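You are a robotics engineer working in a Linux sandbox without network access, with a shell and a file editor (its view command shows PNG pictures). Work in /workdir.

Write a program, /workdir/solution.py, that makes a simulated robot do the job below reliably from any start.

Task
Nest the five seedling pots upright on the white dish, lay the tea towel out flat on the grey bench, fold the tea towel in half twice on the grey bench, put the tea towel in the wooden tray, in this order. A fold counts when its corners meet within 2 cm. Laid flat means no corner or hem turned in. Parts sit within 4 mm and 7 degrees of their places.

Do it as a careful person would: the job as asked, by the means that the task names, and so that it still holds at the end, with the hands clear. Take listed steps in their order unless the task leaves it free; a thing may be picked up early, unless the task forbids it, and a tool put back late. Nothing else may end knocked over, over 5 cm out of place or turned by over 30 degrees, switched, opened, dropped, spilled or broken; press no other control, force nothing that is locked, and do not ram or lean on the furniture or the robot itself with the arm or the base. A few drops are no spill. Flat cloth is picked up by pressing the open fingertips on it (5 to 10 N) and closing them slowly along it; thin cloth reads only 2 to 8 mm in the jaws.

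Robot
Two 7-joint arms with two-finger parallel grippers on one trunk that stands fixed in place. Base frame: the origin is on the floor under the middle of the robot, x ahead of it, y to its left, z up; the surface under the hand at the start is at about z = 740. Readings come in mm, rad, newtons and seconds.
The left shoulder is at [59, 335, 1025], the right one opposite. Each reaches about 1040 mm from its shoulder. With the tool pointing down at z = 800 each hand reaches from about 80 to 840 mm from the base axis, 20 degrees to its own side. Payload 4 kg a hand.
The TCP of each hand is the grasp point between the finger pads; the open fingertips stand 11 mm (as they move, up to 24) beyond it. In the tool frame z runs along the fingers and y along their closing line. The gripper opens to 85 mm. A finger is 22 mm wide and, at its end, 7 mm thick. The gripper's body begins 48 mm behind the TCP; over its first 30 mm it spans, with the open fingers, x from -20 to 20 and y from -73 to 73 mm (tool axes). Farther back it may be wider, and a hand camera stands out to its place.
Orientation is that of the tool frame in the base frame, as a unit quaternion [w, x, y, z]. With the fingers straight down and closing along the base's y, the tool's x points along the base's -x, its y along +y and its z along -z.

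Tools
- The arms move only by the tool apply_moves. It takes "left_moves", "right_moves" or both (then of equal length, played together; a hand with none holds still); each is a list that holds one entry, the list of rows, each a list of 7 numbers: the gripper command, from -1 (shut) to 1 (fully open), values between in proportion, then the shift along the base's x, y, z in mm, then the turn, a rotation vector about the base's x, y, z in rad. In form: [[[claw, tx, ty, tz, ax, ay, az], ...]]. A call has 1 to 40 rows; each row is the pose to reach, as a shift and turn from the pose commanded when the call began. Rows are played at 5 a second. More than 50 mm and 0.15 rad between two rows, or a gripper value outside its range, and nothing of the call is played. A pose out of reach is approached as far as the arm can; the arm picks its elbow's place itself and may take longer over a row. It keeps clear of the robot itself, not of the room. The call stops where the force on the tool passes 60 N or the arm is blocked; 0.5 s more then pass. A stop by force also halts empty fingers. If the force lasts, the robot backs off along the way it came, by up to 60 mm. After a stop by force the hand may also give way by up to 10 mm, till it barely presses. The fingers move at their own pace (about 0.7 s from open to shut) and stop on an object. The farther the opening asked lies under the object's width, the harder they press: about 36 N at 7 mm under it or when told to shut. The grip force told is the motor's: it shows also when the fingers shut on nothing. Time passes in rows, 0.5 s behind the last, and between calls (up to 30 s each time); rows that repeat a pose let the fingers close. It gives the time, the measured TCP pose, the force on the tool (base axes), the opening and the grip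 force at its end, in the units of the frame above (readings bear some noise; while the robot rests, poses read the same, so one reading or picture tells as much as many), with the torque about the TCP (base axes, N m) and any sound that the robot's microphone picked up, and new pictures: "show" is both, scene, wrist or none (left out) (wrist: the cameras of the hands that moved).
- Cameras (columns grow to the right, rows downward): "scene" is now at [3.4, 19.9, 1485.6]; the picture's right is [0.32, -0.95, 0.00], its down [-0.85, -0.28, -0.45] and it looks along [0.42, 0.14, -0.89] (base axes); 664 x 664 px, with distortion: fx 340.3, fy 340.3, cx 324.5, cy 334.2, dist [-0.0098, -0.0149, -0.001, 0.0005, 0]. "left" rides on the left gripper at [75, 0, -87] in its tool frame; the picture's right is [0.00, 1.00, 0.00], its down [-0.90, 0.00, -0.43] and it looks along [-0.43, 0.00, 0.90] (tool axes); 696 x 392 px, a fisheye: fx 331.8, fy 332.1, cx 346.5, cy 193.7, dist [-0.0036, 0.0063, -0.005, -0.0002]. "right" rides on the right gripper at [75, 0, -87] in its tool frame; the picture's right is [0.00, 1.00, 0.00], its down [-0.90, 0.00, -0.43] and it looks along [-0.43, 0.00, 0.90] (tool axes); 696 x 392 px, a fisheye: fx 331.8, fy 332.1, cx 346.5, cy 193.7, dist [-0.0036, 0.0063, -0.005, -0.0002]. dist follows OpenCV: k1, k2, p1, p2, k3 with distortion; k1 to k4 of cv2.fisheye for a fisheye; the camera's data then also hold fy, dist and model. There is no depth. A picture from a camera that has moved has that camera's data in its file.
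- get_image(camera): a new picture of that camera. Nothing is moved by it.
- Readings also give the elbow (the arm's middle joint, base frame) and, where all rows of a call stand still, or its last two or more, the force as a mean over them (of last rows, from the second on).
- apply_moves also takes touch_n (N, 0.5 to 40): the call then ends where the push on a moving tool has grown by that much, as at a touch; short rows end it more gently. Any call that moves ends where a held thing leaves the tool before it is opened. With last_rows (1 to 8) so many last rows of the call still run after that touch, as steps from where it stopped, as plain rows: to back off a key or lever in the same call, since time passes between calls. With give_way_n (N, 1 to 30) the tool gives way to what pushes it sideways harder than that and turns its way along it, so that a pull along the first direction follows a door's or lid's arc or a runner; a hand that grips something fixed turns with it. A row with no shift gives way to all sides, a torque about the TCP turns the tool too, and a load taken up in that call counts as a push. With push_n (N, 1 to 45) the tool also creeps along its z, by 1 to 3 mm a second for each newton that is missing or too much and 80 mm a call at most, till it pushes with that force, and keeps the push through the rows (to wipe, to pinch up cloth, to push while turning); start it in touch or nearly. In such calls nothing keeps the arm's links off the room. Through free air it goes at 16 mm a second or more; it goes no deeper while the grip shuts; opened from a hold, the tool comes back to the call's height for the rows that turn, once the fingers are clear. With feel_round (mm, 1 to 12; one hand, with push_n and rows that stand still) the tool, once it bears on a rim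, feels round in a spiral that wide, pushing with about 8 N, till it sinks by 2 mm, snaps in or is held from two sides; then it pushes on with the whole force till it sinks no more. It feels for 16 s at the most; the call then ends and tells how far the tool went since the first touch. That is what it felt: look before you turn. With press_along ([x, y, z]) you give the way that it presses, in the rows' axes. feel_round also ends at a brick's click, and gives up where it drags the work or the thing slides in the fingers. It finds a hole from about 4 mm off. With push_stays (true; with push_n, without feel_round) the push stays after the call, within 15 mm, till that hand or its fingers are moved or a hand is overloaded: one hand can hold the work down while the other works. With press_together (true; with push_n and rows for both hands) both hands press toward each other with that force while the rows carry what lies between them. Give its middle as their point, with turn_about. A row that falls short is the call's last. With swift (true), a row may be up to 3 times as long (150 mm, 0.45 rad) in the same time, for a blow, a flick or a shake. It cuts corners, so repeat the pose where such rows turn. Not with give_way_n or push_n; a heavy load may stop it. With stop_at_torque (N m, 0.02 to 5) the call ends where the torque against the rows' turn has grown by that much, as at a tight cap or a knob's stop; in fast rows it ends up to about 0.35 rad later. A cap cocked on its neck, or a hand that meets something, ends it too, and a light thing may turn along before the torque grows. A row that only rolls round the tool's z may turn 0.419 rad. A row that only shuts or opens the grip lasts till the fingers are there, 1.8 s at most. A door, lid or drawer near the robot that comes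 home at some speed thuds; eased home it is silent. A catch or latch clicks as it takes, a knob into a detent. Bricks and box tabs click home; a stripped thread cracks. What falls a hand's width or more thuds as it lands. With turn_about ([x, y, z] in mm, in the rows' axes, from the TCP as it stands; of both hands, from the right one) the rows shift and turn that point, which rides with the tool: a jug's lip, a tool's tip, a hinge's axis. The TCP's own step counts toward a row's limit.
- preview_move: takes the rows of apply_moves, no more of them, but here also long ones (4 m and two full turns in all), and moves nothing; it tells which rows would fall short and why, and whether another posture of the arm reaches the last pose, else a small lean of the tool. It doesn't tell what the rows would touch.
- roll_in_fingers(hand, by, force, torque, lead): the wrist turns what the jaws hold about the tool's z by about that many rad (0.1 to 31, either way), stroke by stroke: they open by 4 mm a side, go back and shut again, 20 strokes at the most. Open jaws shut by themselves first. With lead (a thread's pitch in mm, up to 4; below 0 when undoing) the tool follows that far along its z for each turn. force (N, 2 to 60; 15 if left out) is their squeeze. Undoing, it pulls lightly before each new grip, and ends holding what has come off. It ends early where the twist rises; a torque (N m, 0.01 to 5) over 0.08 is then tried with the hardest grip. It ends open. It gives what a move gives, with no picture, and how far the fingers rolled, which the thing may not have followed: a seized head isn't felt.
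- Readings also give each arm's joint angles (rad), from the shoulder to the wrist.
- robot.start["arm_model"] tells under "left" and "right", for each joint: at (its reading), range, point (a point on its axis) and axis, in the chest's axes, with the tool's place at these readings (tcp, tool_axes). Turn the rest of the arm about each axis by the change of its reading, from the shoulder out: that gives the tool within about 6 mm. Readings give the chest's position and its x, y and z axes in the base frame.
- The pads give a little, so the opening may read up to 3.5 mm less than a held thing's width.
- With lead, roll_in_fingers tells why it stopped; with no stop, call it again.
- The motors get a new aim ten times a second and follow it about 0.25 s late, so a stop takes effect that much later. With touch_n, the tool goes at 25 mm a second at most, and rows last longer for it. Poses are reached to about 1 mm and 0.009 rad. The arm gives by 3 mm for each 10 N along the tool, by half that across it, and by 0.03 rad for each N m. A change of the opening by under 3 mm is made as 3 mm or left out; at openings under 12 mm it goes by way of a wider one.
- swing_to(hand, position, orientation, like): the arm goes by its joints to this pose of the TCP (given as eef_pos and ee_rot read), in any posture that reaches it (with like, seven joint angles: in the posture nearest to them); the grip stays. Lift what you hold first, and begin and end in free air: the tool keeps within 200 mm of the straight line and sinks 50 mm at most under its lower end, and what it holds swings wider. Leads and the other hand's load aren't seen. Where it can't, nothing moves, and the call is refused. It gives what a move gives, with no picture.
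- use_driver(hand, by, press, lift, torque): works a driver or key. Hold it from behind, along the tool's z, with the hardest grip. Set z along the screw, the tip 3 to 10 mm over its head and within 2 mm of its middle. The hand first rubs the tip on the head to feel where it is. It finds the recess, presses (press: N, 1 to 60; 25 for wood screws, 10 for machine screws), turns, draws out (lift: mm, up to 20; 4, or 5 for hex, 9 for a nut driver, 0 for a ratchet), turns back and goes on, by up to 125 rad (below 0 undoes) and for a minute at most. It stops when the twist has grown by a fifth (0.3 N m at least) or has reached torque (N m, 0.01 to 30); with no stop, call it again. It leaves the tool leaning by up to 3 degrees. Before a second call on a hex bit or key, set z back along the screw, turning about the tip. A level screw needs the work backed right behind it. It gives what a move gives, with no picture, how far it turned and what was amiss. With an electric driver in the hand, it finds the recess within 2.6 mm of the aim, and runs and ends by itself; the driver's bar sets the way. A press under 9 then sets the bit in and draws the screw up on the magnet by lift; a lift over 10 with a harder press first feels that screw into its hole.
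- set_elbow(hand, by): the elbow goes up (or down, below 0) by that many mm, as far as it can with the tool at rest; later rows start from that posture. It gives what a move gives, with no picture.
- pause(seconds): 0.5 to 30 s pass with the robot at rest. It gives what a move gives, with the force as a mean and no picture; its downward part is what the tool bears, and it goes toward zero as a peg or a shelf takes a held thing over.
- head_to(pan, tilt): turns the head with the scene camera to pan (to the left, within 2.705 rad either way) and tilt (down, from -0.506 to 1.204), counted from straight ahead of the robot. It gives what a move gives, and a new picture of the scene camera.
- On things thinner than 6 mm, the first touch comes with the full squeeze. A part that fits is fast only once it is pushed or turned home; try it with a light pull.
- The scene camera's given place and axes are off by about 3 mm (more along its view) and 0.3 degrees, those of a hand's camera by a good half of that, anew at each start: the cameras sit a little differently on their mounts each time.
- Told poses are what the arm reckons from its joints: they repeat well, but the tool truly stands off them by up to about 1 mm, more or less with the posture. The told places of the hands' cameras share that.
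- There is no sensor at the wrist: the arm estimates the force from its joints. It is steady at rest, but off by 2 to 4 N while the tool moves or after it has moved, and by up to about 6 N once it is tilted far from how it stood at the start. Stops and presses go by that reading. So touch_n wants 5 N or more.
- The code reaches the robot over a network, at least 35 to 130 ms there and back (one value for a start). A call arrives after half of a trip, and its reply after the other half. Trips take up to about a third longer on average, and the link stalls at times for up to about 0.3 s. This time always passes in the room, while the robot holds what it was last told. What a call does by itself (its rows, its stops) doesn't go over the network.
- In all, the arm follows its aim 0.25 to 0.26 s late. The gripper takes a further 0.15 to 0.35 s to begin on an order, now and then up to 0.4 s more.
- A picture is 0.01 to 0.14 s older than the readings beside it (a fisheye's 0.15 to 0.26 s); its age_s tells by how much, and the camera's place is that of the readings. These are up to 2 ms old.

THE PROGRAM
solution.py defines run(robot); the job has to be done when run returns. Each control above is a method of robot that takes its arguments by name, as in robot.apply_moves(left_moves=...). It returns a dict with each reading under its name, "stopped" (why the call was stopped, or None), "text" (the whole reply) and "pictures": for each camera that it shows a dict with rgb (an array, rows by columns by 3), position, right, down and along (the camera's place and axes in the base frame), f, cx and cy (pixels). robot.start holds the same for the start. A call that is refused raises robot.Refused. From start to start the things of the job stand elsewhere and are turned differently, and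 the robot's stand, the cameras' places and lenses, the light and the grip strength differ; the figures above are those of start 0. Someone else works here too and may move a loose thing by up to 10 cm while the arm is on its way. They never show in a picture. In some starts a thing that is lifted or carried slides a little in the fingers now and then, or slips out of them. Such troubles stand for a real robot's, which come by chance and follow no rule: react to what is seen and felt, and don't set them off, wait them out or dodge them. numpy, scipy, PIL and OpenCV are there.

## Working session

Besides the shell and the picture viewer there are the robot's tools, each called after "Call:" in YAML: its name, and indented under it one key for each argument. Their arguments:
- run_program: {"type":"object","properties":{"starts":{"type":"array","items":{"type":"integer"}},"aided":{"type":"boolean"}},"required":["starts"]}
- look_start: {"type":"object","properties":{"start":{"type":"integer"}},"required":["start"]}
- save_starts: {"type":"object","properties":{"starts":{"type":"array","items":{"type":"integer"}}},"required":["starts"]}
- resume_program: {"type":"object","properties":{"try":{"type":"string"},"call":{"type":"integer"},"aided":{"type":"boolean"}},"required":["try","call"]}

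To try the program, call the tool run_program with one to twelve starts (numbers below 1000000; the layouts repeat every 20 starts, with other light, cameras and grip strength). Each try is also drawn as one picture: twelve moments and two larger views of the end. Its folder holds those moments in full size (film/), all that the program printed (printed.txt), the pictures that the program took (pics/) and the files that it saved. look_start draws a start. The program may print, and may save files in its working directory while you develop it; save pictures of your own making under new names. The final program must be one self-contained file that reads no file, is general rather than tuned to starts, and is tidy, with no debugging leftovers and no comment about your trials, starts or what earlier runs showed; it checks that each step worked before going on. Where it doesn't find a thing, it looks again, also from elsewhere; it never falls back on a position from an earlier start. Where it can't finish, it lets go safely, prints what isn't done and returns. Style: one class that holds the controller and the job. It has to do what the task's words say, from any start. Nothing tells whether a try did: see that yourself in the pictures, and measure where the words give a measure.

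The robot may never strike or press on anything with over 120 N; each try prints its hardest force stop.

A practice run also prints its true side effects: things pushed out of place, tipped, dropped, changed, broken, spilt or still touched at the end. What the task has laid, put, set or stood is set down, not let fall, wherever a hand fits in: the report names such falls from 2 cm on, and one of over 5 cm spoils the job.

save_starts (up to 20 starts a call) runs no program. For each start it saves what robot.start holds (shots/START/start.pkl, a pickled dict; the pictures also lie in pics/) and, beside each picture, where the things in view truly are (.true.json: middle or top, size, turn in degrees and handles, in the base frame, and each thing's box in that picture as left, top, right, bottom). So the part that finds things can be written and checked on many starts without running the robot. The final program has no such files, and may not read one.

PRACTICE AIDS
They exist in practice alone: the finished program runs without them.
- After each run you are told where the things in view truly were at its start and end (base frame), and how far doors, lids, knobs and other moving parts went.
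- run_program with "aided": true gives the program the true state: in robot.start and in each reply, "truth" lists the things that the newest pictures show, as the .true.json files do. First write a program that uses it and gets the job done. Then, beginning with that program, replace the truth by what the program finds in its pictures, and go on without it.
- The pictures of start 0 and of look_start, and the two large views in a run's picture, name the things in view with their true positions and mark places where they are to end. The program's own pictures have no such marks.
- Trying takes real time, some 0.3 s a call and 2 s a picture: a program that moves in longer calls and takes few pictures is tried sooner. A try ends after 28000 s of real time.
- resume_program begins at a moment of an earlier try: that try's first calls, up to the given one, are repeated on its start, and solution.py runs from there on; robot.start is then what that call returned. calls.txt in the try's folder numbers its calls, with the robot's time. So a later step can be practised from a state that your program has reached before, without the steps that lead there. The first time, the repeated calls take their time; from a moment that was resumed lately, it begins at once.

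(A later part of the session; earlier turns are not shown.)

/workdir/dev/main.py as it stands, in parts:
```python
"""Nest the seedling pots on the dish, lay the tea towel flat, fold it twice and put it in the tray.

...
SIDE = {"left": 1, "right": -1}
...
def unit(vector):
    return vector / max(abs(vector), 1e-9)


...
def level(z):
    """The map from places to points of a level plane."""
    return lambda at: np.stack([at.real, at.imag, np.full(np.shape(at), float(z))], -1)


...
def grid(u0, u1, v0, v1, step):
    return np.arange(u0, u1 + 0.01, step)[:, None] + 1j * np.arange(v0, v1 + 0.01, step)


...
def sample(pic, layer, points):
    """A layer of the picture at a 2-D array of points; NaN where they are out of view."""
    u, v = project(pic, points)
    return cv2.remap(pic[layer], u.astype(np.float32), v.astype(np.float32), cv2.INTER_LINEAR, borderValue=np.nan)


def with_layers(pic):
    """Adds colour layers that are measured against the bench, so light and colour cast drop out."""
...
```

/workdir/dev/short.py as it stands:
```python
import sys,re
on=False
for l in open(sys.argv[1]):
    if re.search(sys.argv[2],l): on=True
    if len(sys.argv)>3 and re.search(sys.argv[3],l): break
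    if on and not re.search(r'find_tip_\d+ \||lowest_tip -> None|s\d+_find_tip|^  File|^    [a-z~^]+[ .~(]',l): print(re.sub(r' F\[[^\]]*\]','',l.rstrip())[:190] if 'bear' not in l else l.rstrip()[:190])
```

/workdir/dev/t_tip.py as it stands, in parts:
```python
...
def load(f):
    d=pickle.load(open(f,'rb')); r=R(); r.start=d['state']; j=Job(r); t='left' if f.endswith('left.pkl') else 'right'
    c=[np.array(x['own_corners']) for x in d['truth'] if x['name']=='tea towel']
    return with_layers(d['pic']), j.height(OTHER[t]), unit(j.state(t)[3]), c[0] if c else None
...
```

View /workdir/viz/a.png

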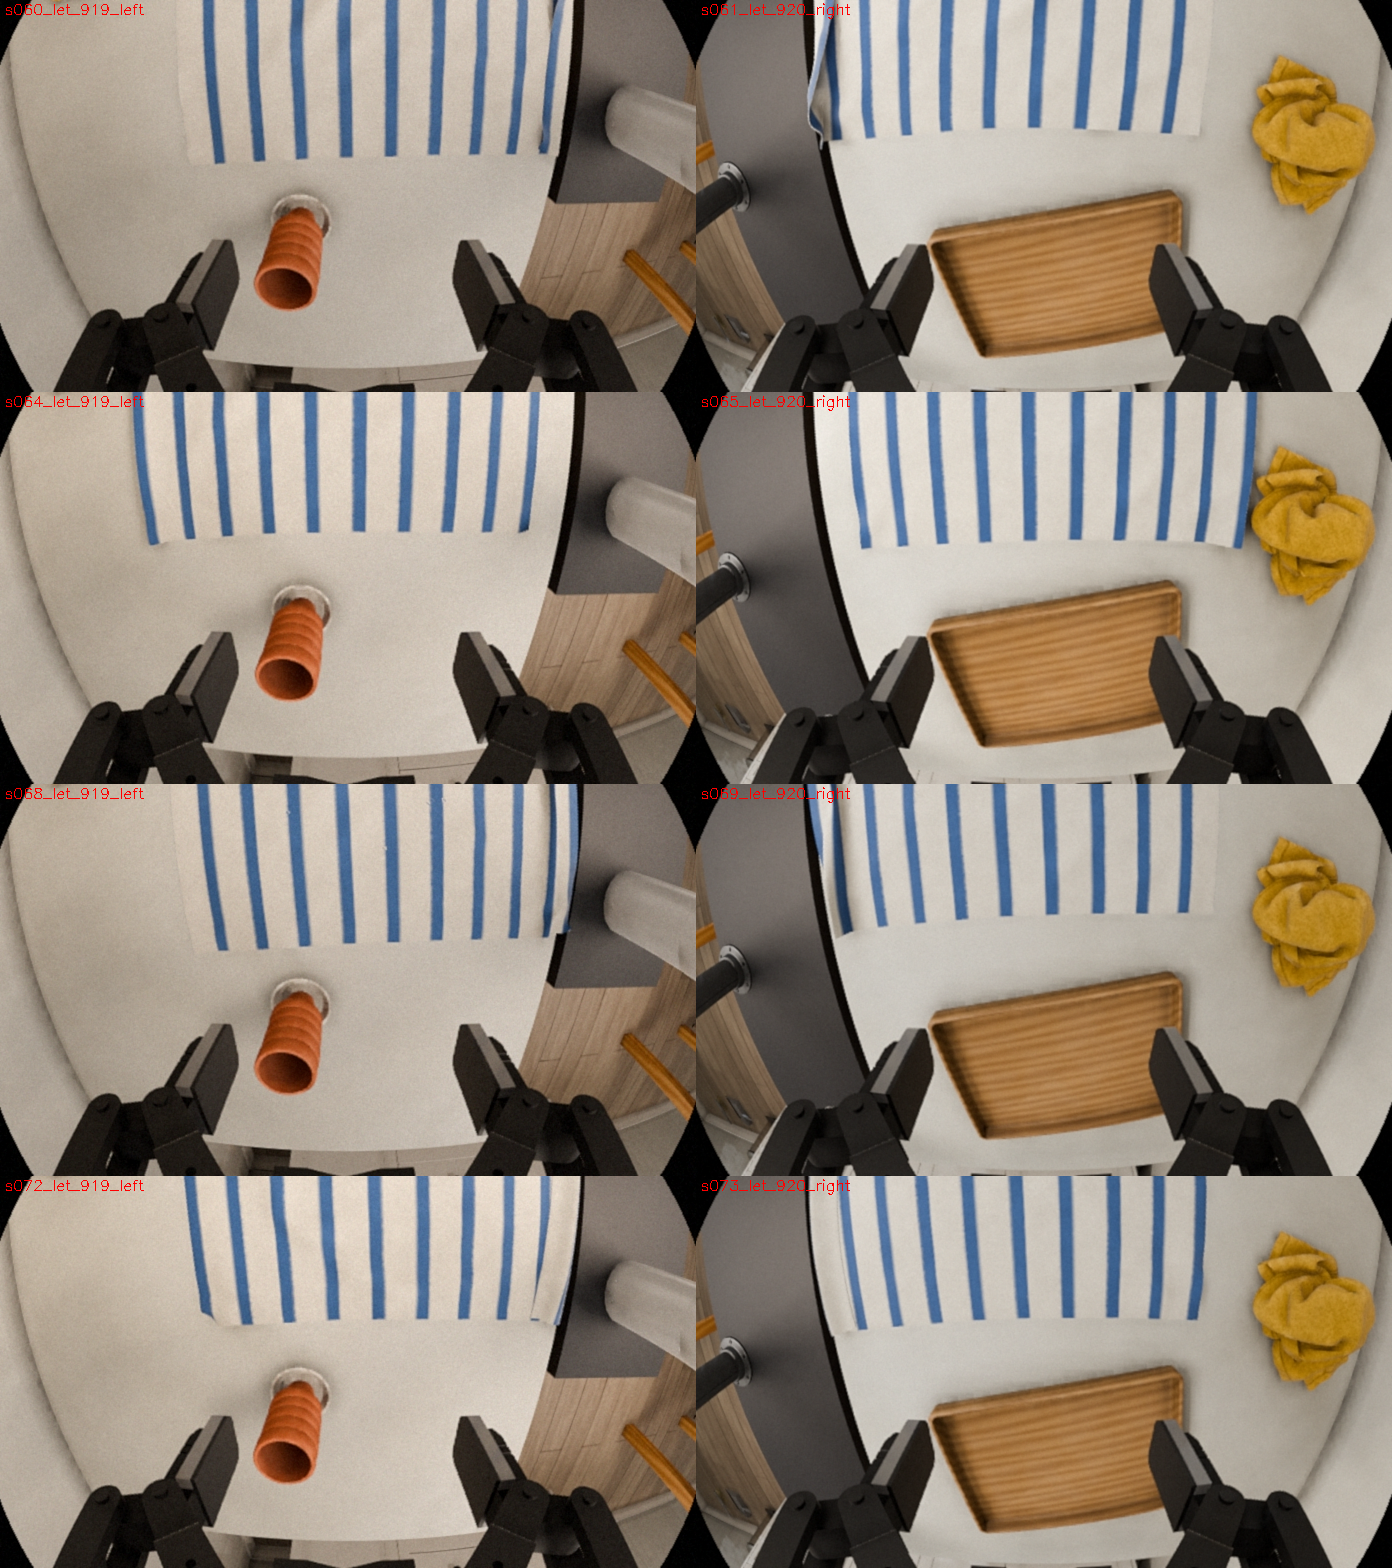

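View /workdir/viz/b.png

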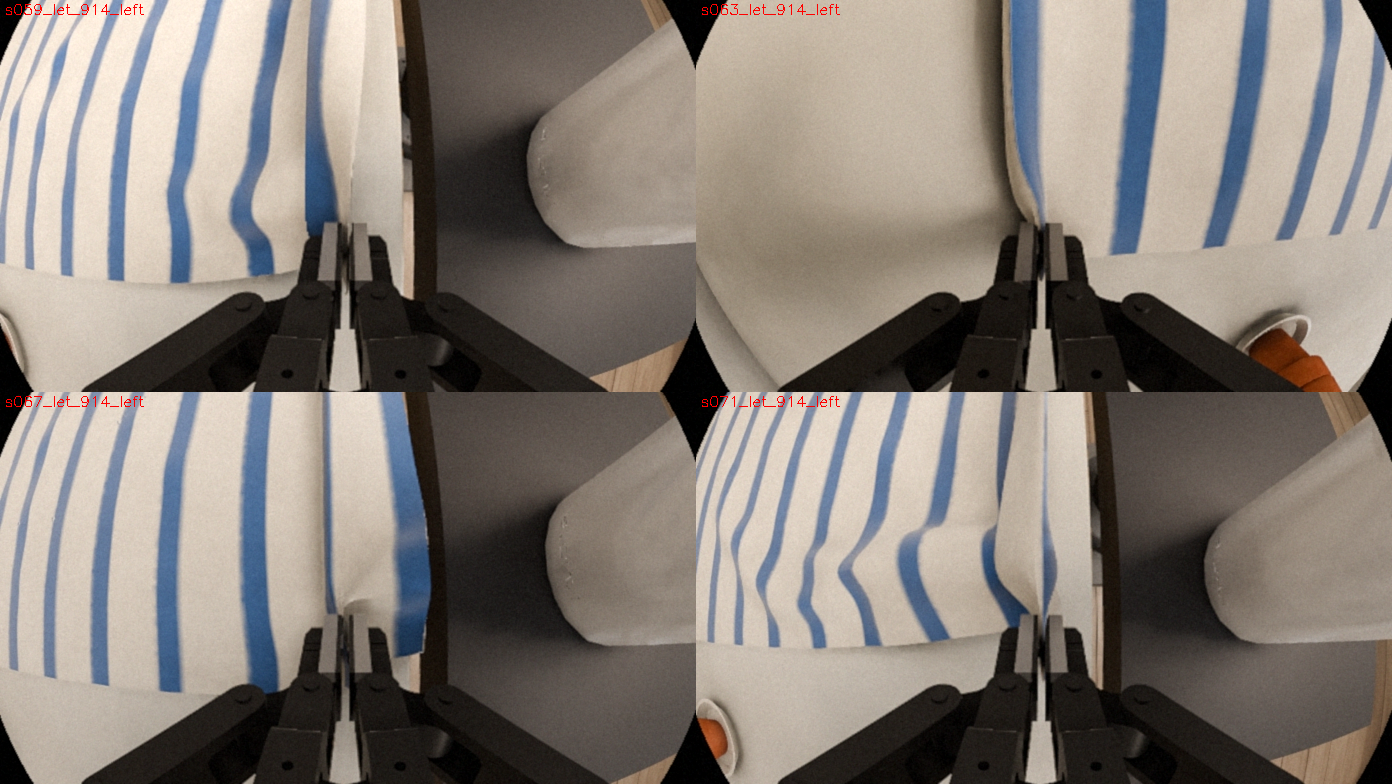

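```bash
cd /workdir && cat > dev/ortho.py <<'E'
"""ortho.py out cols x0 x1 y0 y1 px files... : top view (x up, y left) with true corners"""
import sys,pickle,os; sys.path.insert(0,'dev')
import numpy as np, cv2
from main import *
out,cols=sys.argv[1],int(sys.argv[2]); x0,x1,y0,y1,px=map(float,sys.argv[3:8])
ims=[]
for f in sys.argv[8:]:
    d=pickle.load(open(f,'rb')); pic=dict(d['pic']); pic['c']=pic['rgb'].astype(np.float32)
    cells=grid(x0,x1,y0,y1,px)[::-1,::-1]
    im=np.nan_to_num(sample(pic,'c',level(742)(cells))).astype(np.uint8)[:,:,::-1].copy()
    for t in d['truth']:
        if t['name']=='tea towel':
            for k,c in enumerate(t['own_corners']):
                p=(int((y1-c[1])/px),int((x1-c[0])/px)); cv2.circle(im,p,3,(0,0,255),-1); cv2.putText(im,f"{k}:{c[2]:.0f}",(p[0]+4,p[1]-4),0,0.4,(0,0,200),1)
    cv2.putText(im,'/'.join(f.split('/')[-2:])[4:-4],(4,14),0,0.42,(0,160,0),1); ims.append(im)
while len(ims)%cols: ims.append(ims[0]*0)
cv2.imwrite(out,np.vstack([np.hstack(ims[i:i+cols]) for i in range(0,len(ims),cols)]))
E
r=runs/013_start6; python dev/ortho.py viz/a.png 4 130 760 -10 460 1.2 $r/s060*.pkl $r/s061*.pkl $r/s064*.pkl $r/s065*.pkl $r/s068*.pkl $r/s069*.pkl $r/s072*.pkl $r/s073*.pkl; python - <<'E'
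import pickle
d=pickle.load(open('/workdir/runs/013_start6/s064_let_919_left.pkl','rb'))
print([t for t in d['truth'] if t['name']=='tea towel'])
E
```

```text
[{'name': 'tea towel', 'centre': [477.0, 212.0, 742.0], 'corners': [[237.0, 372.0, 752.0], [232.0, 36.0, 747.0], [698.0, 51.0, 741.0], [695.0, 386.0, 742.0]], 'top_z': 771.0, 'own_corners': [[232.0, 36.0, 747.0], [698.0, 51.0, 741.0], [678.0, 391.0, 741.0], [237.0, 372.0, 752.0]], 'lies_open': 0.93}]
```

View /workdir/viz/a.png

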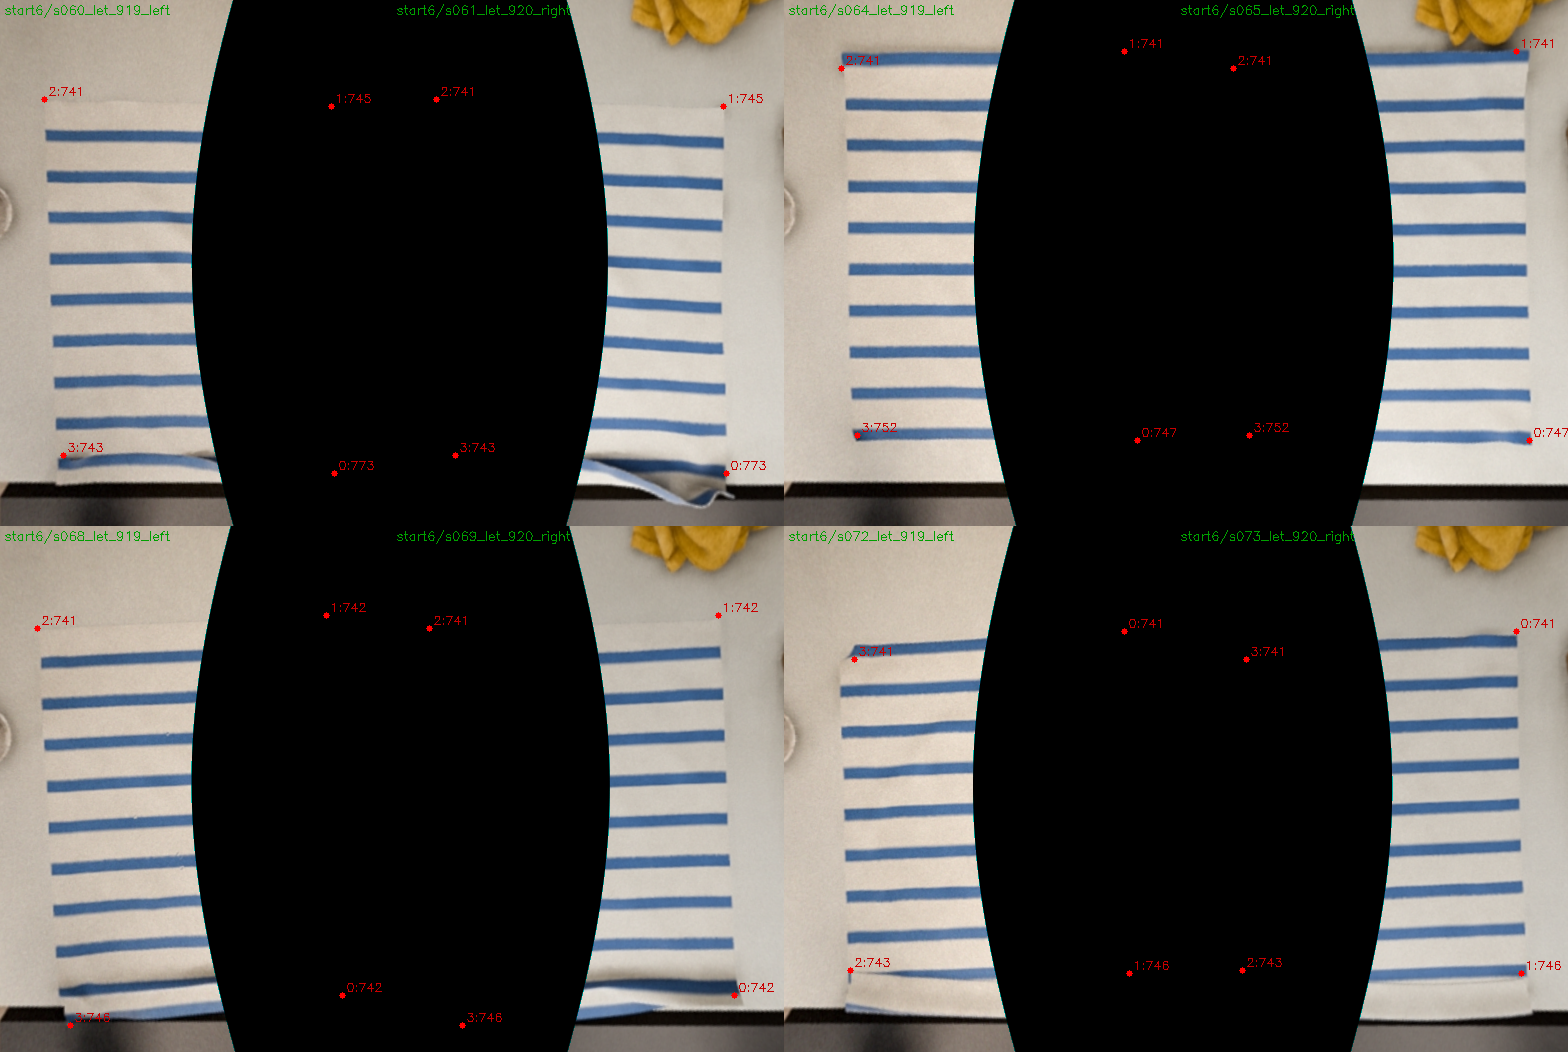

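```bash
cd /workdir && for s in 12 15 14 11; do echo "--- $s"; python dev/short.py runs/013_start$s/log.txt '== lay_diag' | cut -c1-170 | grep -v 'press_\|bear_\|hang_63[23]' | head -32; done; python dev/ortho.py viz/a.png 3 150 720 -130 600 1.5 runs/013_start{12,15,14,11,6}/s*pinch_peak_613*.pkl runs/013_start12/s*run_*.pkl
```

```text
--- 12
== lay_diagonal(538.3) after call 129
195s/405 lay_diagonal_599 | l 539.2+475.5j z1130.6 gap 1.6 gf 30 | r 539.9-39.3j z1130.3 gap 1.2 gf 4
    s041_lay_diagonal_600_scene [[521, 343, 869], [553, -41, 1173], [517, 121, 903], [533, 499, 1177]] open 0.26
200s/430 lay_diagonal_601 | l 260.8+475.7j z799.4 gap 1.6 gf 30 | r 259.4-38.8j z799.5 gap 1.2 gf 5
201s/432 lay_diagonal_603 | l 260.5+475.6j z779.7 gap 1.6 gf 29
202s/437 lay_diagonal_604 | l 260.7+475.4j z779.9 gap 60.4 gf 0
204s/442 lay_diagonal_605 | l 260.6+525.9j z929.6 gap 60.4 gf 0
== pinch_peak() after call 135
207s/457 pinch_peak_612 | l 474.7+104.3j z950.5 gap 85.2 gf 0
    s042_pinch_peak_613_left [[432, 350, 741], [269, -28, 837], [379, 97, 741], [229, 497, 744]] open 0.41
      find_stripes -> (431.9+116.6j, <133.9, 0.36)
Traceback (most recent call last):
<run_path>.Trouble: no corner sticks out

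    s043_run_968_scene [[432, 350, 741], [269, -28, 837], [379, 97, 741], [229, 497, 744]] open 0.41
--- 15
== lay_diagonal(532.6) after call 127
191s/412 lay_diagonal_599 | l 539.9+493.3j z1130.1 gap 1.9 gf 27 | r 540.1-15.4j z1129.9 gap 1.9 gf 27
    s040_lay_diagonal_600_scene [[530, 373, 886], [540, -41, 1148], [471, 123, 898], [540, 504, 1195]] open 0.25
196s/428 lay_diagonal_601 | l 259.8+493.2j z800.3 gap 1.7 gf 27 | r 259.6-15.6j z800.2 gap 1.9 gf 26
197s/431 lay_diagonal_603 | l 260.1+493.0j z779.1 gap 1.7 gf 27
198s/435 lay_diagonal_604 | l 259.9+492.9j z779.2 gap 60.5 gf 0
200s/438 lay_diagonal_605 | l 260.2+543.6j z930.3 gap 60.5 gf 0
== pinch_peak() after call 133
203s/447 pinch_peak_612 | l 474.3+126.9j z949.8 gap 85.2 gf 0
    s041_pinch_peak_613_left [[434, 366, 741], [260, -32, 827], [328, 97, 741], [281, 522, 768]] open 0.38
      find_stripes -> (376.0+159.5j, <130.4, 0.59)
Traceback (most recent call last):
<run_path>.Trouble: no corner sticks out

    s042_run_968_scene [[434, 366, 741], [260, -32, 827], [328, 97, 741], [281, 522, 768]] open 0.38
--- 14
== lay_diagonal(586.5) after call 125
198s/429 lay_diagonal_599 | l 540.0+434.1j z1129.1 gap 2.0 gf 32 | r 540.0-127.0j z1130.6 gap 2.3 gf 32
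    s039_lay_diagonal_600_scene [[540, -145, 1133], [536, 260, 923], [533, 450, 1138], [553, 23, 900]] open 0.15
203s/447 lay_diagonal_601 | l 259.8+435.6j z799.2 gap 2.0 gf 32 | r 259.9-127.2j z799.8 gap 2.3 gf 32
204s/450 lay_diagonal_603 | l 260.2+435.2j z780.6 gap 2.0 gf 32
206s/457 lay_diagonal_604 | l 260.2+435.7j z781.0 gap 60.3 gf 0
207s/462 lay_diagonal_605 | l 260.2+486.4j z929.8 gap 60.3 gf 0
== pinch_peak() after call 131
211s/474 pinch_peak_612 | l 475.1+14.9j z949.4 gap 85.3 gf 0
    s040_pinch_peak_613_left [[260, -143, 809], [408, 266, 742], [303, 447, 741], [429, 26, 745]] open 0.45
      find_stripes -> (426.0+34.0j, <117.1, 1.00)
      corner 3 -8.5+1.0j
220s/507 pinch_510 | l 399.1+51.6j z741.8 gap 2.9 gf 14
    s041_pinch_peak_620_left [[260, -143, 809], [411, 262, 742], [309, 439, 741], [420, 43, 741]] open 0.42
T1 toward
228s/539 hang_635 | l 539.6+333.0j z1289.6 gap 2.9 gf 14 | r 540.0+24.6j z1289.1 gap 2.3 gf 32 STOP stopped in row 9 (right hand): the force on the tool changed by as muc
231s/551 toward_898 | l 744.9+329.7j z1290.1 gap 2.9 gf 14 | r 745.2+30.9j z1290.2 gap 2.3 gf 32
    s042_toward_899_scene [[737, 16, 1292], [709, 48, 836], [770, 366, 847], [765, 341, 1286]] open 0.12
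239s/587 toward_901 | l 249.6+328.3j z815.3 gap 2.9 gf 14 | r 249.0+30.0j z815.9 gap 2.3 gf 32
240s/590 toward_901 | l 202.5+329.8j z775.6 gap 2.9 gf 13 | r 202.6+31.9j z775.5 gap 2.3 gf 32
    s043_let_914_left [[202, 17, 784], [623, 28, 744], [626, 375, 741], [215, 328, 755]] open 0.84
242s/596 let_915 | l 202.5+329.9j z775.1 gap 60.3 gf 0 | r 203.0+30.9j z775.6 gap 60.3 gf 0
244s/598 let_916 | l 187.3+329.4j z899.8 gap 60.3 gf 0 | r 187.6+30.9j z900.4 gap 60.3 gf 0
247s/603 let_917 | l 449.2+321.6j z980.6 gap 85.3 gf 0 | r 450.1+40.4j z979.4 gap 84.7 gf 0
RESULT
    s044_let_919_left [[207, 29, 745], [623, 28, 744], [626, 375, 741], [210, 357, 744]] open 0.9
    s045_let_920_right [[207, 29, 745], [623, 28, 744], [626, 375, 741], [210, 357, 744]] open 0.9
T 1 away 755
hem 623.0+28.0j 626.0+375.0j 347.0129680573912
258s/645 pinch_510 | l 594.1+357.7j z744.9 gap 2.3 gf 32 | r 589.4+48.3j z741.9 gap 2.9 gf 8
267s/677 hang_635 | l 540.3+338.0j z1289.7 gap 2.3 gf 32 | r 539.1+19.8j z1288.9 gap 2.9 gf 8 STOP stopped in row 11 (left hand): the force on the tool changed by as much
272s/695 away_907 | l 187.9+334.1j z1233.9 gap 2.3 gf 32 | r 189.0+25.7j z1236.3 gap 2.9 gf 8
--- 11
== lay_diagonal(568.7) after call 125
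189s/417 lay_diagonal_599 | l 539.6+468.5j z1130.2 gap 1.8 gf 34 | r 541.0-75.3j z1129.7 gap 2.1 gf 34
    s039_lay_diagonal_600_scene [[541, -97, 1153], [570, 313, 914], [530, 490, 1134], [539, 64, 894]] open 0.18
194s/435 lay_diagonal_601 | l 260.4+468.6j z799.9 gap 1.8 gf 34 | r 259.6-76.5j z800.1 gap 2.1 gf 34
195s/437 lay_diagonal_603 | l 260.7+469.1j z779.2 gap 1.8 gf 34
196s/442 lay_diagonal_604 | l 260.7+469.2j z779.6 gap 59.8 gf 0
198s/447 lay_diagonal_605 | l 259.7+519.2j z929.9 gap 59.8 gf 0
== pinch_peak() after call 131
201s/462 pinch_peak_612 | l 475.8+66.0j z950.1 gap 83.3 gf 0
    s040_pinch_peak_613_left [[260, -86, 830], [437, 316, 741], [273, 487, 741], [431, 69, 741]] open 0.43
      find_stripes -> (429.5+73.9j, <117.8, 1.00)
      corner 3 -5.0+0.9j
211s/498 pinch_510 | l 401.6+92.8j z741.8 gap 2.8 gf 12
    s041_pinch_peak_620_left [[260, -86, 830], [445, 304, 741], [277, 478, 741], [423, 84, 741]] open 0.41
T1 away
220s/531 hang_635 | l 539.5+371.7j z1290.3 gap 2.8 gf 12 | r 540.3+62.9j z1289.2 gap 2.1 gf 34 STOP stopped in row 8 (left hand): the force on the tool changed by as much
225s/551 away_907 | l 191.1+364.1j z1234.4 gap 2.8 gf 12 | r 189.0+71.2j z1234.9 gap 2.1 gf 33
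    s042_away_908_scene [[189, 42, 1246], [192, 20, 817], [205, 362, 787], [201, 367, 1210]] open 0.06
233s/581 away_909 | l 657.5+370.2j z774.8 gap 2.8 gf 11 | r 659.4+66.3j z775.0 gap 2.1 gf 34
234s/587 away_909 | l 672.1+368.3j z759.8 gap 2.8 gf 12 | r 671.2+69.2j z760.5 gap 2.1 gf 34
    s043_let_914_left [[668, 57, 789], [226, 57, 741], [230, 405, 741], [687, 386, 755]] open 0.9
236s/595 let_915 | l 672.2+368.3j z760.0 gap 59.8 gf 0 | r 671.3+69.3j z760.8 gap 60.5 gf 0
239s/602 let_916 | l 682.5+368.0j z901.0 gap 59.8 gf 0 | r 681.8+69.2j z899.7 gap 60.5 gf 0
242s/604 let_917 | l 450.9+358.0j z979.6 gap 85.0 gf 0 | r 450.2+77.3j z979.5 gap 84.7 gf 0
RESULT
    s044_let_919_left [[714, 50, 747], [226, 57, 741], [230, 405, 741], [715, 383, 741]] open 0.97
    s045_let_920_right [[714, 50, 747], [226, 57, 741], [230, 405, 741], [715, 383, 741]] open 0.97
T 0 toward 775
hem 226.0+57.0j 230.0+405.0j 348.0229877464993
251s/627 pinch_510 | l 265.3+385.9j z744.4 gap 2.4 gf 34 | r 261.5+76.9j z741.6 gap 2.4 gf 33
260s/658 hang_635 | l 540.5+378.7j z1289.4 gap 2.4 gf 34 | r 540.2+58.5j z1289.5 gap 2.4 gf 34 STOP stopped in row 10 (left hand): the force on the tool changed by as muc
263s/669 toward_898 | l 744.4+373.0j z1289.8 gap 2.4 gf 34 | r 745.0+62.1j z1290.1 gap 2.4 gf 34
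```

View /workdir/viz/a.png

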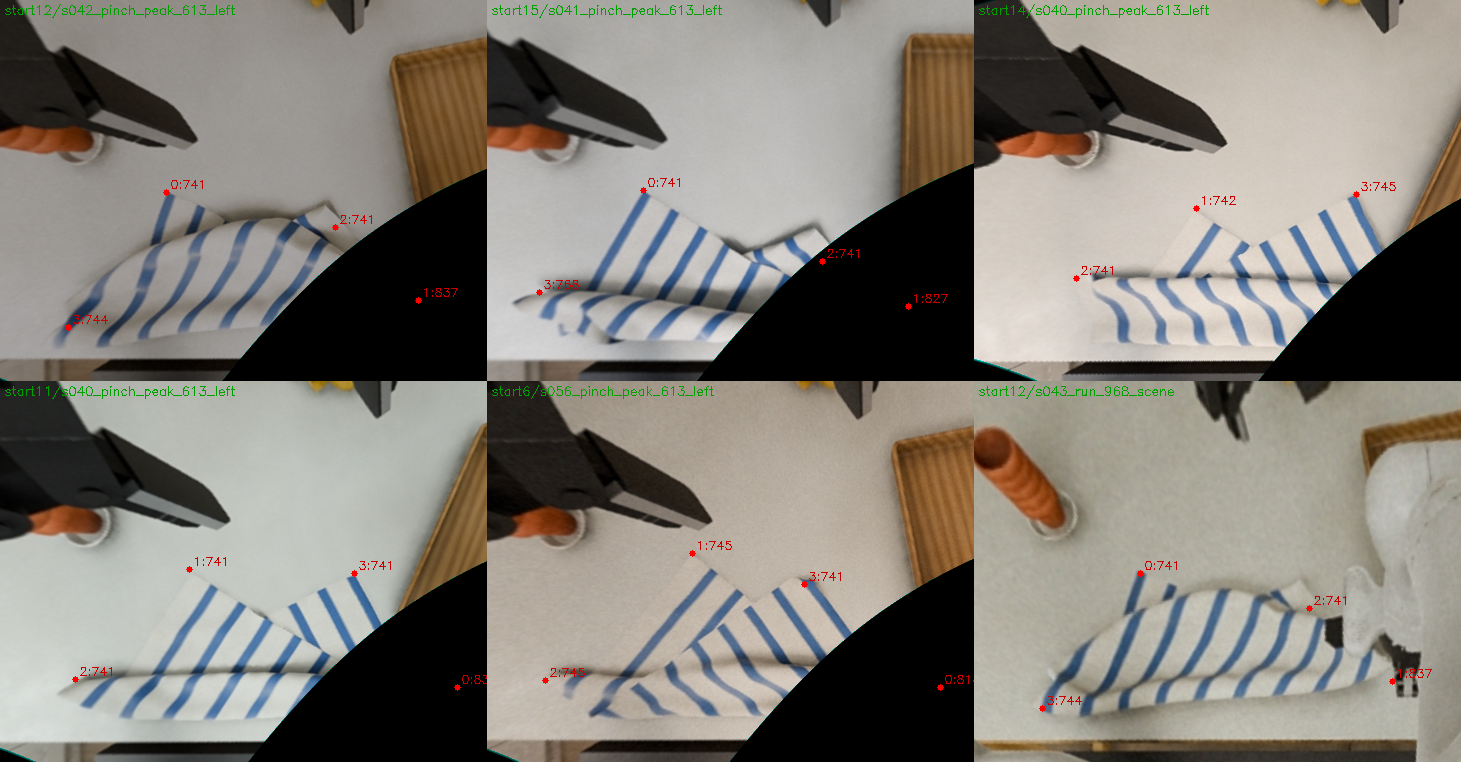

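```bash
cd /workdir && cat > dev/t_hem.py <<'E'
import sys,glob,pickle; sys.path.insert(0,'dev')
import numpy as np, cv2
from main import *
fs=sorted(glob.glob('runs/013_start*/s*_let_919_left.pkl')+glob.glob('runs/013_start*/s*_let_920_right.pkl')+glob.glob('runs/012_start*/s*fold_once*t.pkl')+glob.glob('runs/012_start*/s*slide_flat*t.pkl'))
ims=[]
for f in fs:
    d=pickle.load(open(f,'rb')); T=[t for t in d['truth'] if t['name']=='tea towel']
    if not T: continue
    pic=with_layers(d['pic']); c=np.array(T[0]['own_corners']); c=c[:,0]+1j*c[:,1]
    hand='left' if 'left' in f else 'right'
    for a,b,w in ((0,3,0),(1,2,1)):
        p,q=sorted((c[a],c[b]),key=lambda p:-SIDE[hand]*p.imag)
        along=unit(q-p); out=unit((p+q)/2-c.mean()); out=1j*along*np.sign((out/(1j*along)).real)
        g=grid(-90,40,10,90,1.0); pts=level(742)(p+out*g.real+along*g.imag)
        im=np.full((150,262,3),255,np.uint8)
        for L,col,sc in (('light',(0,0,0),300),('yellow',(0,160,200),900),('red',(0,0,255),900)):
            v=np.nanmean(sample(pic,L,pts),1); v=np.nan_to_num(v-np.nanmean(v[-15:]))
            cv2.polylines(im,[np.c_[np.arange(len(v))*2,np.clip(75-v*sc,0,149)].astype(np.int32)],False,col)
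        cv2.line(im,(180,0),(180,150),(0,200,0)); cv2.putText(im,f.split('/')[1][2:]+f.split('/')[2][:4]+hand[0]+(' W' if w else ' B'),(2,12),0,0.45,(255,0,0))
        ims.append(im)
ims=ims[:60]
while len(ims)%6: ims.append(ims[0]*0)
cv2.imwrite('viz/a.png',np.vstack([np.hstack(ims[i:i+6]) for i in range(0,len(ims),6)]))
E
python dev/t_hem.py 2>&1 | tail -3
```

```text
(no output)
```

View /workdir/viz/a.png

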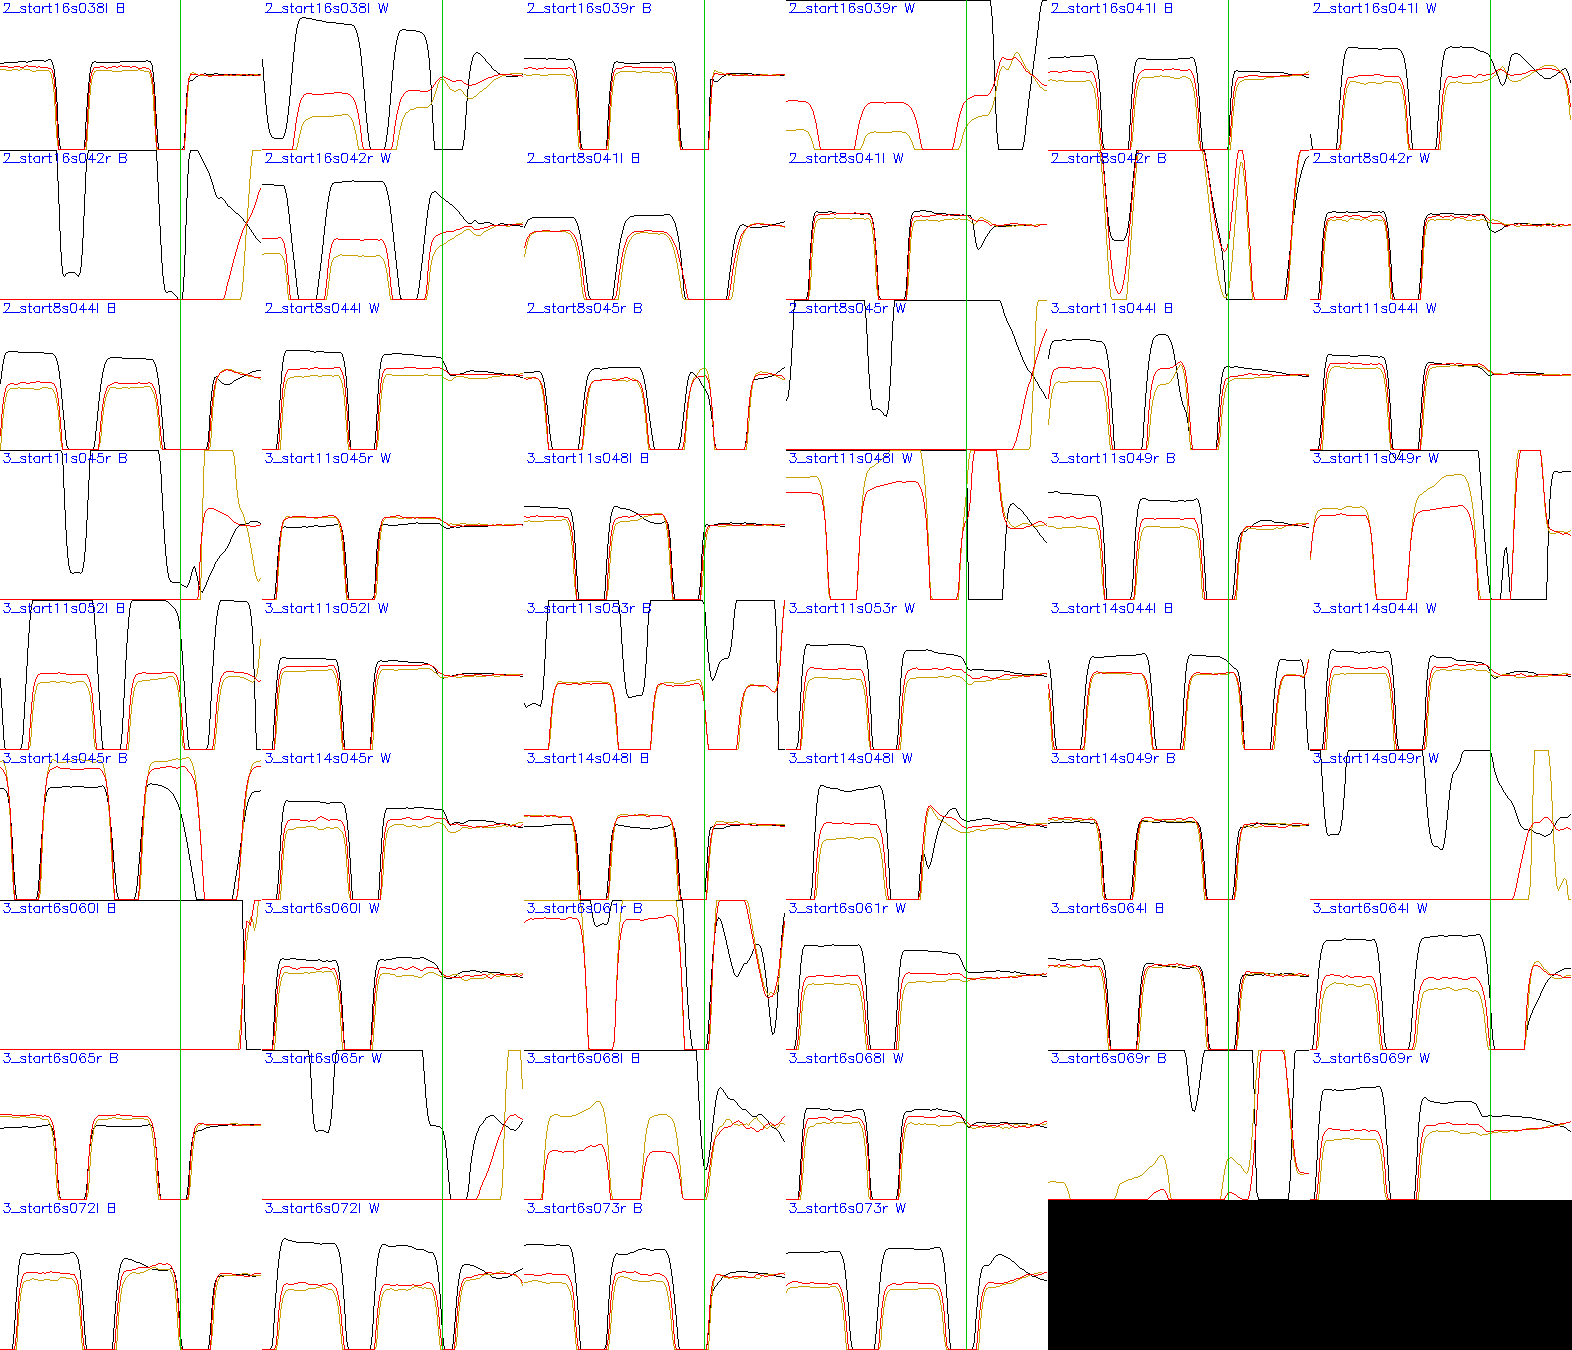

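```bash
cd /workdir && grep -l "left the tool" runs/*/log.txt; grep -h "left the tool" runs/01[23]*/log.txt | cut -c1-150; for s in 12 15 14 11 6; do echo "--- $s"; grep -A3 'lowest_tip -> (' runs/013_start$s/log.txt | grep -v 'find_tip' | cut -c1-150 | sed 's/F\[[^]]*\]//'; grep 'take_lowest_573' runs/013_start$s/log.txt | cut -c1-90; done; cat dev/t_tip2.py
```

```text
runs/013_start13/log.txt
64s/65 set_pot_482 | l 411.9+550.0j z871.0 F[-1.6, 0.9, 0.3] gap 52.1 gf 0 MISS 95 STOP stopped in row 5 (left hand): the held thing left the tool; th
--- 12
      lowest_tip -> (487.6, -42.3, 950.8)
154s/271 take_lowest_568 | r 492.9-22.7j z968.4  gap 85.2 gf 0 
    s032_take_lowest_569_right [[493, 34, 946], [487, -52, 953], [471, -79, 1070], [457, 37, 1174]] open 0.08
160s/289 take_lowest_570 | r 492.9-23.2j z967.8  gap 1.2 gf 5 
--
      lowest_tip -> (479.9, 37.4, 956.8)
185s/375 take_lowest_568 | l 485.2+17.0j z974.1  gap 85.2 gf 0 
    s039_take_lowest_569_left [[434, -24, 1030], [453, -36, 1459], [401, -44, 1229], [470, 71, 956]] open 0.1
187s/380 take_lowest_570 | l 485.3+17.5j z974.2  gap 1.9 gf 30 
163s/304 take_lowest_573 | l 480.8-0.8j z1235.9 F[-0.1, 2.2, -2.3] gap 5.5 gf 30 STOP stop
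190s/390 take_lowest_573 | r 479.9+0.8j z1513.4 F[0.9, 0.4, -7.9] gap 1.2 gf 5 STOP stoppe
--- 15
      lowest_tip -> (501.5, -76.9, 953.4)
151s/273 take_lowest_568 | r 506.7-57.9j z970.6  gap 85.2 gf 0 
    s030_take_lowest_569_right [[493, 30, 953], [501, -80, 951], [493, -88, 1053], [455, 38, 1177]] open 0.09
154s/283 take_lowest_570 | r 506.5-58.2j z970.5  gap 1.9 gf 27 
--
      lowest_tip -> (499.8, 64.0, 943.1)
180s/379 take_lowest_568 | l 505.0+44.7j z960.2  gap 85.2 gf 0 
    s038_take_lowest_569_left [[466, 8, 994], [465, -22, 1405], [482, -71, 1265], [474, 103, 956]] open 0.1
182s/386 take_lowest_570 | l 504.9+44.7j z960.3  gap 1.9 gf 27 
157s/300 take_lowest_573 | l 479.8-0.4j z1232.7 F[3.1, -2.6, -4.1] gap 5.3 gf 27 STOP stop
186s/398 take_lowest_573 | r 480.1-0.1j z1492.0 F[0.0, 0.3, -8.0] gap 1.9 gf 27 STOP stopp
--- 14
      lowest_tip -> (459.4, 38.4, 960.6)
156s/276 take_lowest_568 | r 465.0+57.6j z977.5  gap 85.3 gf 0 
    s030_take_lowest_569_right [[456, 35, 958], [465, -41, 1050], [534, -41, 1130], [463, 29, 1175]] open 0.07
158s/286 take_lowest_570 | r 464.7+57.3j z977.3  gap 2.3 gf 32 
--
      lowest_tip -> (524.1, 19.1, 925.5)
186s/394 take_lowest_568 | l 529.4-0.6j z942.8  gap 85.3 gf 0 
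    s037_take_lowest_569_left [[474, -9, 1445], [446, -68, 1035], [526, 18, 924], [478, 43, 1211]] open 0.09
189s/402 take_lowest_570 | l 529.2-0.2j z942.6  gap 2.0 gf 32 
162s/304 take_lowest_573 | l 479.0-1.0j z1254.9 F[0.6, 0.9, -2.9] gap 5.2 gf 32 STOP stopp
193s/413 take_lowest_573 | r 480.2+0.7j z1533.2 F[2.0, -3.2, -7.7] gap 2.3 gf 32 STOP stop
--- 11
      lowest_tip -> (469.3, 40.9, 954.8)
150s/283 take_lowest_568 | r 474.6+60.4j z971.9  gap 85.0 gf 0 
    s030_take_lowest_569_right [[465, 33, 954], [507, -28, 984], [487, -66, 1041], [453, 37, 1176]] open 0.08
152s/292 take_lowest_570 | r 474.5+60.0j z971.9  gap 2.1 gf 33 
--
      lowest_tip -> (426.2, 7.71, 930.2)
178s/388 take_lowest_568 | l 431.4-11.4j z946.8  gap 85.0 gf 0 
    s037_take_lowest_569_left [[463, -25, 1452], [431, 74, 1065], [428, -3, 926], [476, -43, 1220]] open 0.07
180s/393 take_lowest_570 | l 431.1-11.2j z946.8  gap 1.8 gf 34 
154s/304 take_lowest_573 | l 479.8-0.3j z1216.5 F[4.0, -1.4, -3.2] gap 5.2 gf 22 STOP stop
184s/403 take_lowest_573 | r 480.3+0.7j z1516.7 F[1.9, 2.2, -4.2] gap 2.1 gf 34 STOP stopp
--- 6
      lowest_tip -> (476.7, 43.7, 945.3)
155s/263 take_lowest_568 | r 482.4+63.3j z962.0  gap 85.1 gf 0 
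    s032_take_lowest_569_right [[482, 44, 948], [491, -14, 979], [529, -62, 1076], [456, 37, 1171]] open 0.07
157s/270 take_lowest_570 | r 482.1+62.9j z962.1  gap 1.9 gf 36 
--
      lowest_tip -> (405.4, 16.9, 923.5)
215s/491 take_lowest_568 | l 405.7-3.0j z940.1  gap 85.1 gf 0 
    s053_take_lowest_569_left [[470, -15, 1450], [396, -22, 1042], [405, 17, 922], [437, -51, 1203]] open 0.07
217s/497 take_lowest_570 | l 405.8-2.8j z940.3  gap 1.6 gf 36 
162s/292 take_lowest_573 | l 480.2-0.4j z1289.1 F[4.2, 1.5, -2.9] gap 6.4 gf 28 
220s/508 take_lowest_573 | r 480.6+0.0j z1513.0 F[-2.7, 1.3, 0.0] gap 1.6 gf 36 STOP stopp
import sys,glob; sys.path.insert(0,'dev')
from t_tip import *
for run in sorted(glob.glob(sys.argv[1])):
  for k,fs in enumerate(seqs(run)):
    L=[load(f) for f in fs[-6:]]; O=[];H=[];res=None
    for (b,_,_,_),(p,h,fa,c) in zip(L,L[1:]):
        plane,cells=upright(480+0j,1j*fa),grid(-180,180,850,1050,1.5)
        O.append(hanging_outline(b,p,plane,cells)); H.append(h)
        if len(O)>2:
            res=lowest_tip(O[-3:],H[-3:],p['position'],plane,cells)
            if res is not None: break
    if res is None: print(run[5:],k,'none',[o.min() for o in O[-3:]],'true low',c[:,2].min())
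    else:
        i=np.linalg.norm(c-res,axis=1).argmin(); e=res-c[i]; q=complex(*e[:2])/fa
        print(run[5:],k,'corner',i,'above lowest',c[i,2]-c[:,2].min(),'depth %.0f side %.0f z %.0f'%(q.real,q.imag,e[2]),'len',round(h-c[i,2]))
```

```bash
cd /workdir && grep -n -B8 -A14 "left the tool" runs/013_start13/log.txt | cut -c1-170 | sed 's/F\[[^]]*\]//'; ls runs/013_start13 | grep pkl | head -12; python - <<'E'
import pickle,glob
for f in sorted(glob.glob('/workdir/runs/013_start13/s0*.pkl'))[6:9]:
    d=pickle.load(open(f,'rb'))
    print(f[-30:],[t for t in d['truth'] if 'pot' in t['name']][:5])
E
```

```text
49-56s/58 set_pot_490 | l 506.7+462.4j z846.2  gap 72.0 gf 0 
50-58s/59 take_pot_460 | l 383.6+610.6j z830.3  gap 74.8 gf 0 
51-    s010_take_pot_461_left
52-      find_pots -> (386.0+620.0j, 274.0+622.0j)
53-      fit_rim -> (380.4+620.2j, 793.0, 1.00)
54-59s/61 take_pot_468 | l 378.6+618.1j z804.2  gap 74.8 gf 0 
55-61s/62 take_pot_469 | l 379.6+617.9j z778.5  gap 74.8 gf 0 
56-63s/64 take_pot_471 | l 379.8+618.1j z779.8  gap 58.0 gf 26 
57:64s/65 set_pot_482 | l 411.9+550.0j z871.0  gap 52.1 gf 0 MISS 95 STOP stopped in row 5 (left hand): the held thing left the tool; the commanded pose 
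58-68s/68 nest_pots_442 | l 328.0+508.4j z1050.7  gap 85.3 gf 0 
59-    s011_nest_pots_442_left
60-      find_pots -> (290.0+516.0j, 272.0+612.0j, 520.0+464.0j, 372.0+524.0j)
61-71s/72 take_pot_460 | l 371.3+524.2j z830.3  gap 74.3 gf 0 
62-    s012_take_pot_461_left
63-      find_pots -> (292.0+522.0j, 386.0+538.0j)
64-      fit_rim -> (381.7+542.4j, 787.6, 0.38)
65-75s/76 nest_pots_442 | l 364.7+410.3j z1050.2  gap 85.3 gf 0 
66-    s013_nest_pots_442_left
67-      find_pots -> (290.0+512.0j, 270.0+612.0j, 516.0+468.0j, 374.0+514.0j)
68-79s/80 take_pot_460 | l 374.3+514.2j z830.6  gap 74.3 gf 0 
69-    s014_take_pot_461_left
70-      find_pots -> (292.0+522.0j, 386.0+536.0j)
71-83s/84 nest_pots_442 | l 468.1+387.7j z1050.7  gap 83.2 gf 0 
s001_survey_358_scene.pkl
s002_locate_dish_395_left.pkl
s003_locate_dish_403_left.pkl
s004_locate_dish_403_left.pkl
s005_nest_pots_442_left.pkl
s006_take_pot_461_left.pkl
s007_set_pot_483_left.pkl
s008_take_pot_461_left.pkl
s009_set_pot_483_left.pkl
s010_take_pot_461_left.pkl
s011_nest_pots_442_left.pkl
s012_take_pot_461_left.pkl
rt13/s007_set_pot_483_left.pkl [{'name': 'seedling pot', 'centre': [268.0, 621.0, 768.0], 'size': [58.0, 58.0, 56.0], 'yaw': -99.0, 'tilt': 0, 'foot_top_z': [740.0, 796.0]}, {'name': 'seedling pot', 'centre': [285.0, 520.0, 768.0], 'size': [58.0, 58.0, 56.0], 'yaw': -97.0, 'tilt': 0, 'foot_top_z': [740.0, 796.0]}, {'name': 'seedling pot', 'centre': [380.0, 618.0, 768.0], 'size': [58.0, 58.0, 56.0], 'yaw': -111.0, 'tilt': 0, 'foot_top_z': [740.0, 796.0]}, {'name': 'seedling pot', 'centre': [453.0, 463.0, 837.0], 'size': [58.0, 58.0, 56.0], 'yaw': -69.0, 'tilt': 0, 'foot_top_z': [809.0, 865.0]}, {'name': 'seedling pot', 'centre': [483.0, 596.0, 768.0], 'size': [58.0, 58.0, 56.0], 'yaw': -84.0, 'tilt': 0, 'foot_top_z':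 [740.0, 796.0]}]
t13/s008_take_pot_461_left.pkl [{'name': 'seedling pot', 'centre': [268.0, 621.0, 768.0], 'size': [58.0, 58.0, 56.0], 'yaw': -99.0, 'tilt': 0, 'foot_top_z': [740.0, 796.0]}, {'name': 'seedling pot', 'centre': [285.0, 520.0, 768.0], 'size': [58.0, 58.0, 56.0], 'yaw': -97.0, 'tilt': 0, 'foot_top_z': [740.0, 796.0]}, {'name': 'seedling pot', 'centre': [380.0, 618.0, 768.0], 'size': [58.0, 58.0, 56.0], 'yaw': -111.0, 'tilt': 0, 'foot_top_z': [740.0, 796.0]}, {'name': 'seedling pot', 'centre': [508.0, 463.0, 772.0], 'size': [58.0, 58.0, 56.0], 'yaw': -69.0, 'tilt': 0, 'foot_top_z': [744.0, 800.0]}, {'name': 'seedling pot', 'centre': [483.0, 596.0, 768.0], 'size': [58.0, 58.0, 56.0], 'yaw': -84.0, 'tilt': 0, 'foot_top_z': [740.0, 796.0]}]
rt13/s009_set_pot_483_left.pkl [{'name': 'seedling pot', 'centre': [268.0, 621.0, 768.0], 'size': [58.0, 58.0, 56.0], 'yaw': -99.0, 'tilt': 0, 'foot_top_z': [740.0, 796.0]}, {'name': 'seedling pot', 'centre': [285.0, 520.0, 768.0], 'size': [58.0, 58.0, 56.0], 'yaw': -97.0, 'tilt': 0, 'foot_top_z': [740.0, 796.0]}, {'name': 'seedling pot', 'centre': [380.0, 618.0, 768.0], 'size': [58.0, 58.0, 56.0], 'yaw': -111.0, 'tilt': 0, 'foot_top_z': [740.0, 796.0]}, {'name': 'seedling pot', 'centre': [508.0, 463.0, 772.0], 'size': [58.0, 58.0, 56.0], 'yaw': -69.0, 'tilt': 0, 'foot_top_z': [744.0, 800.0]}, {'name': 'seedling pot', 'centre': [450.0, 463.0, 843.0], 'size': [58.0, 58.0, 56.0], 'yaw': -83.0, 'tilt': 0, 'foot_top_z': [815.0, 871.0]}]
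```

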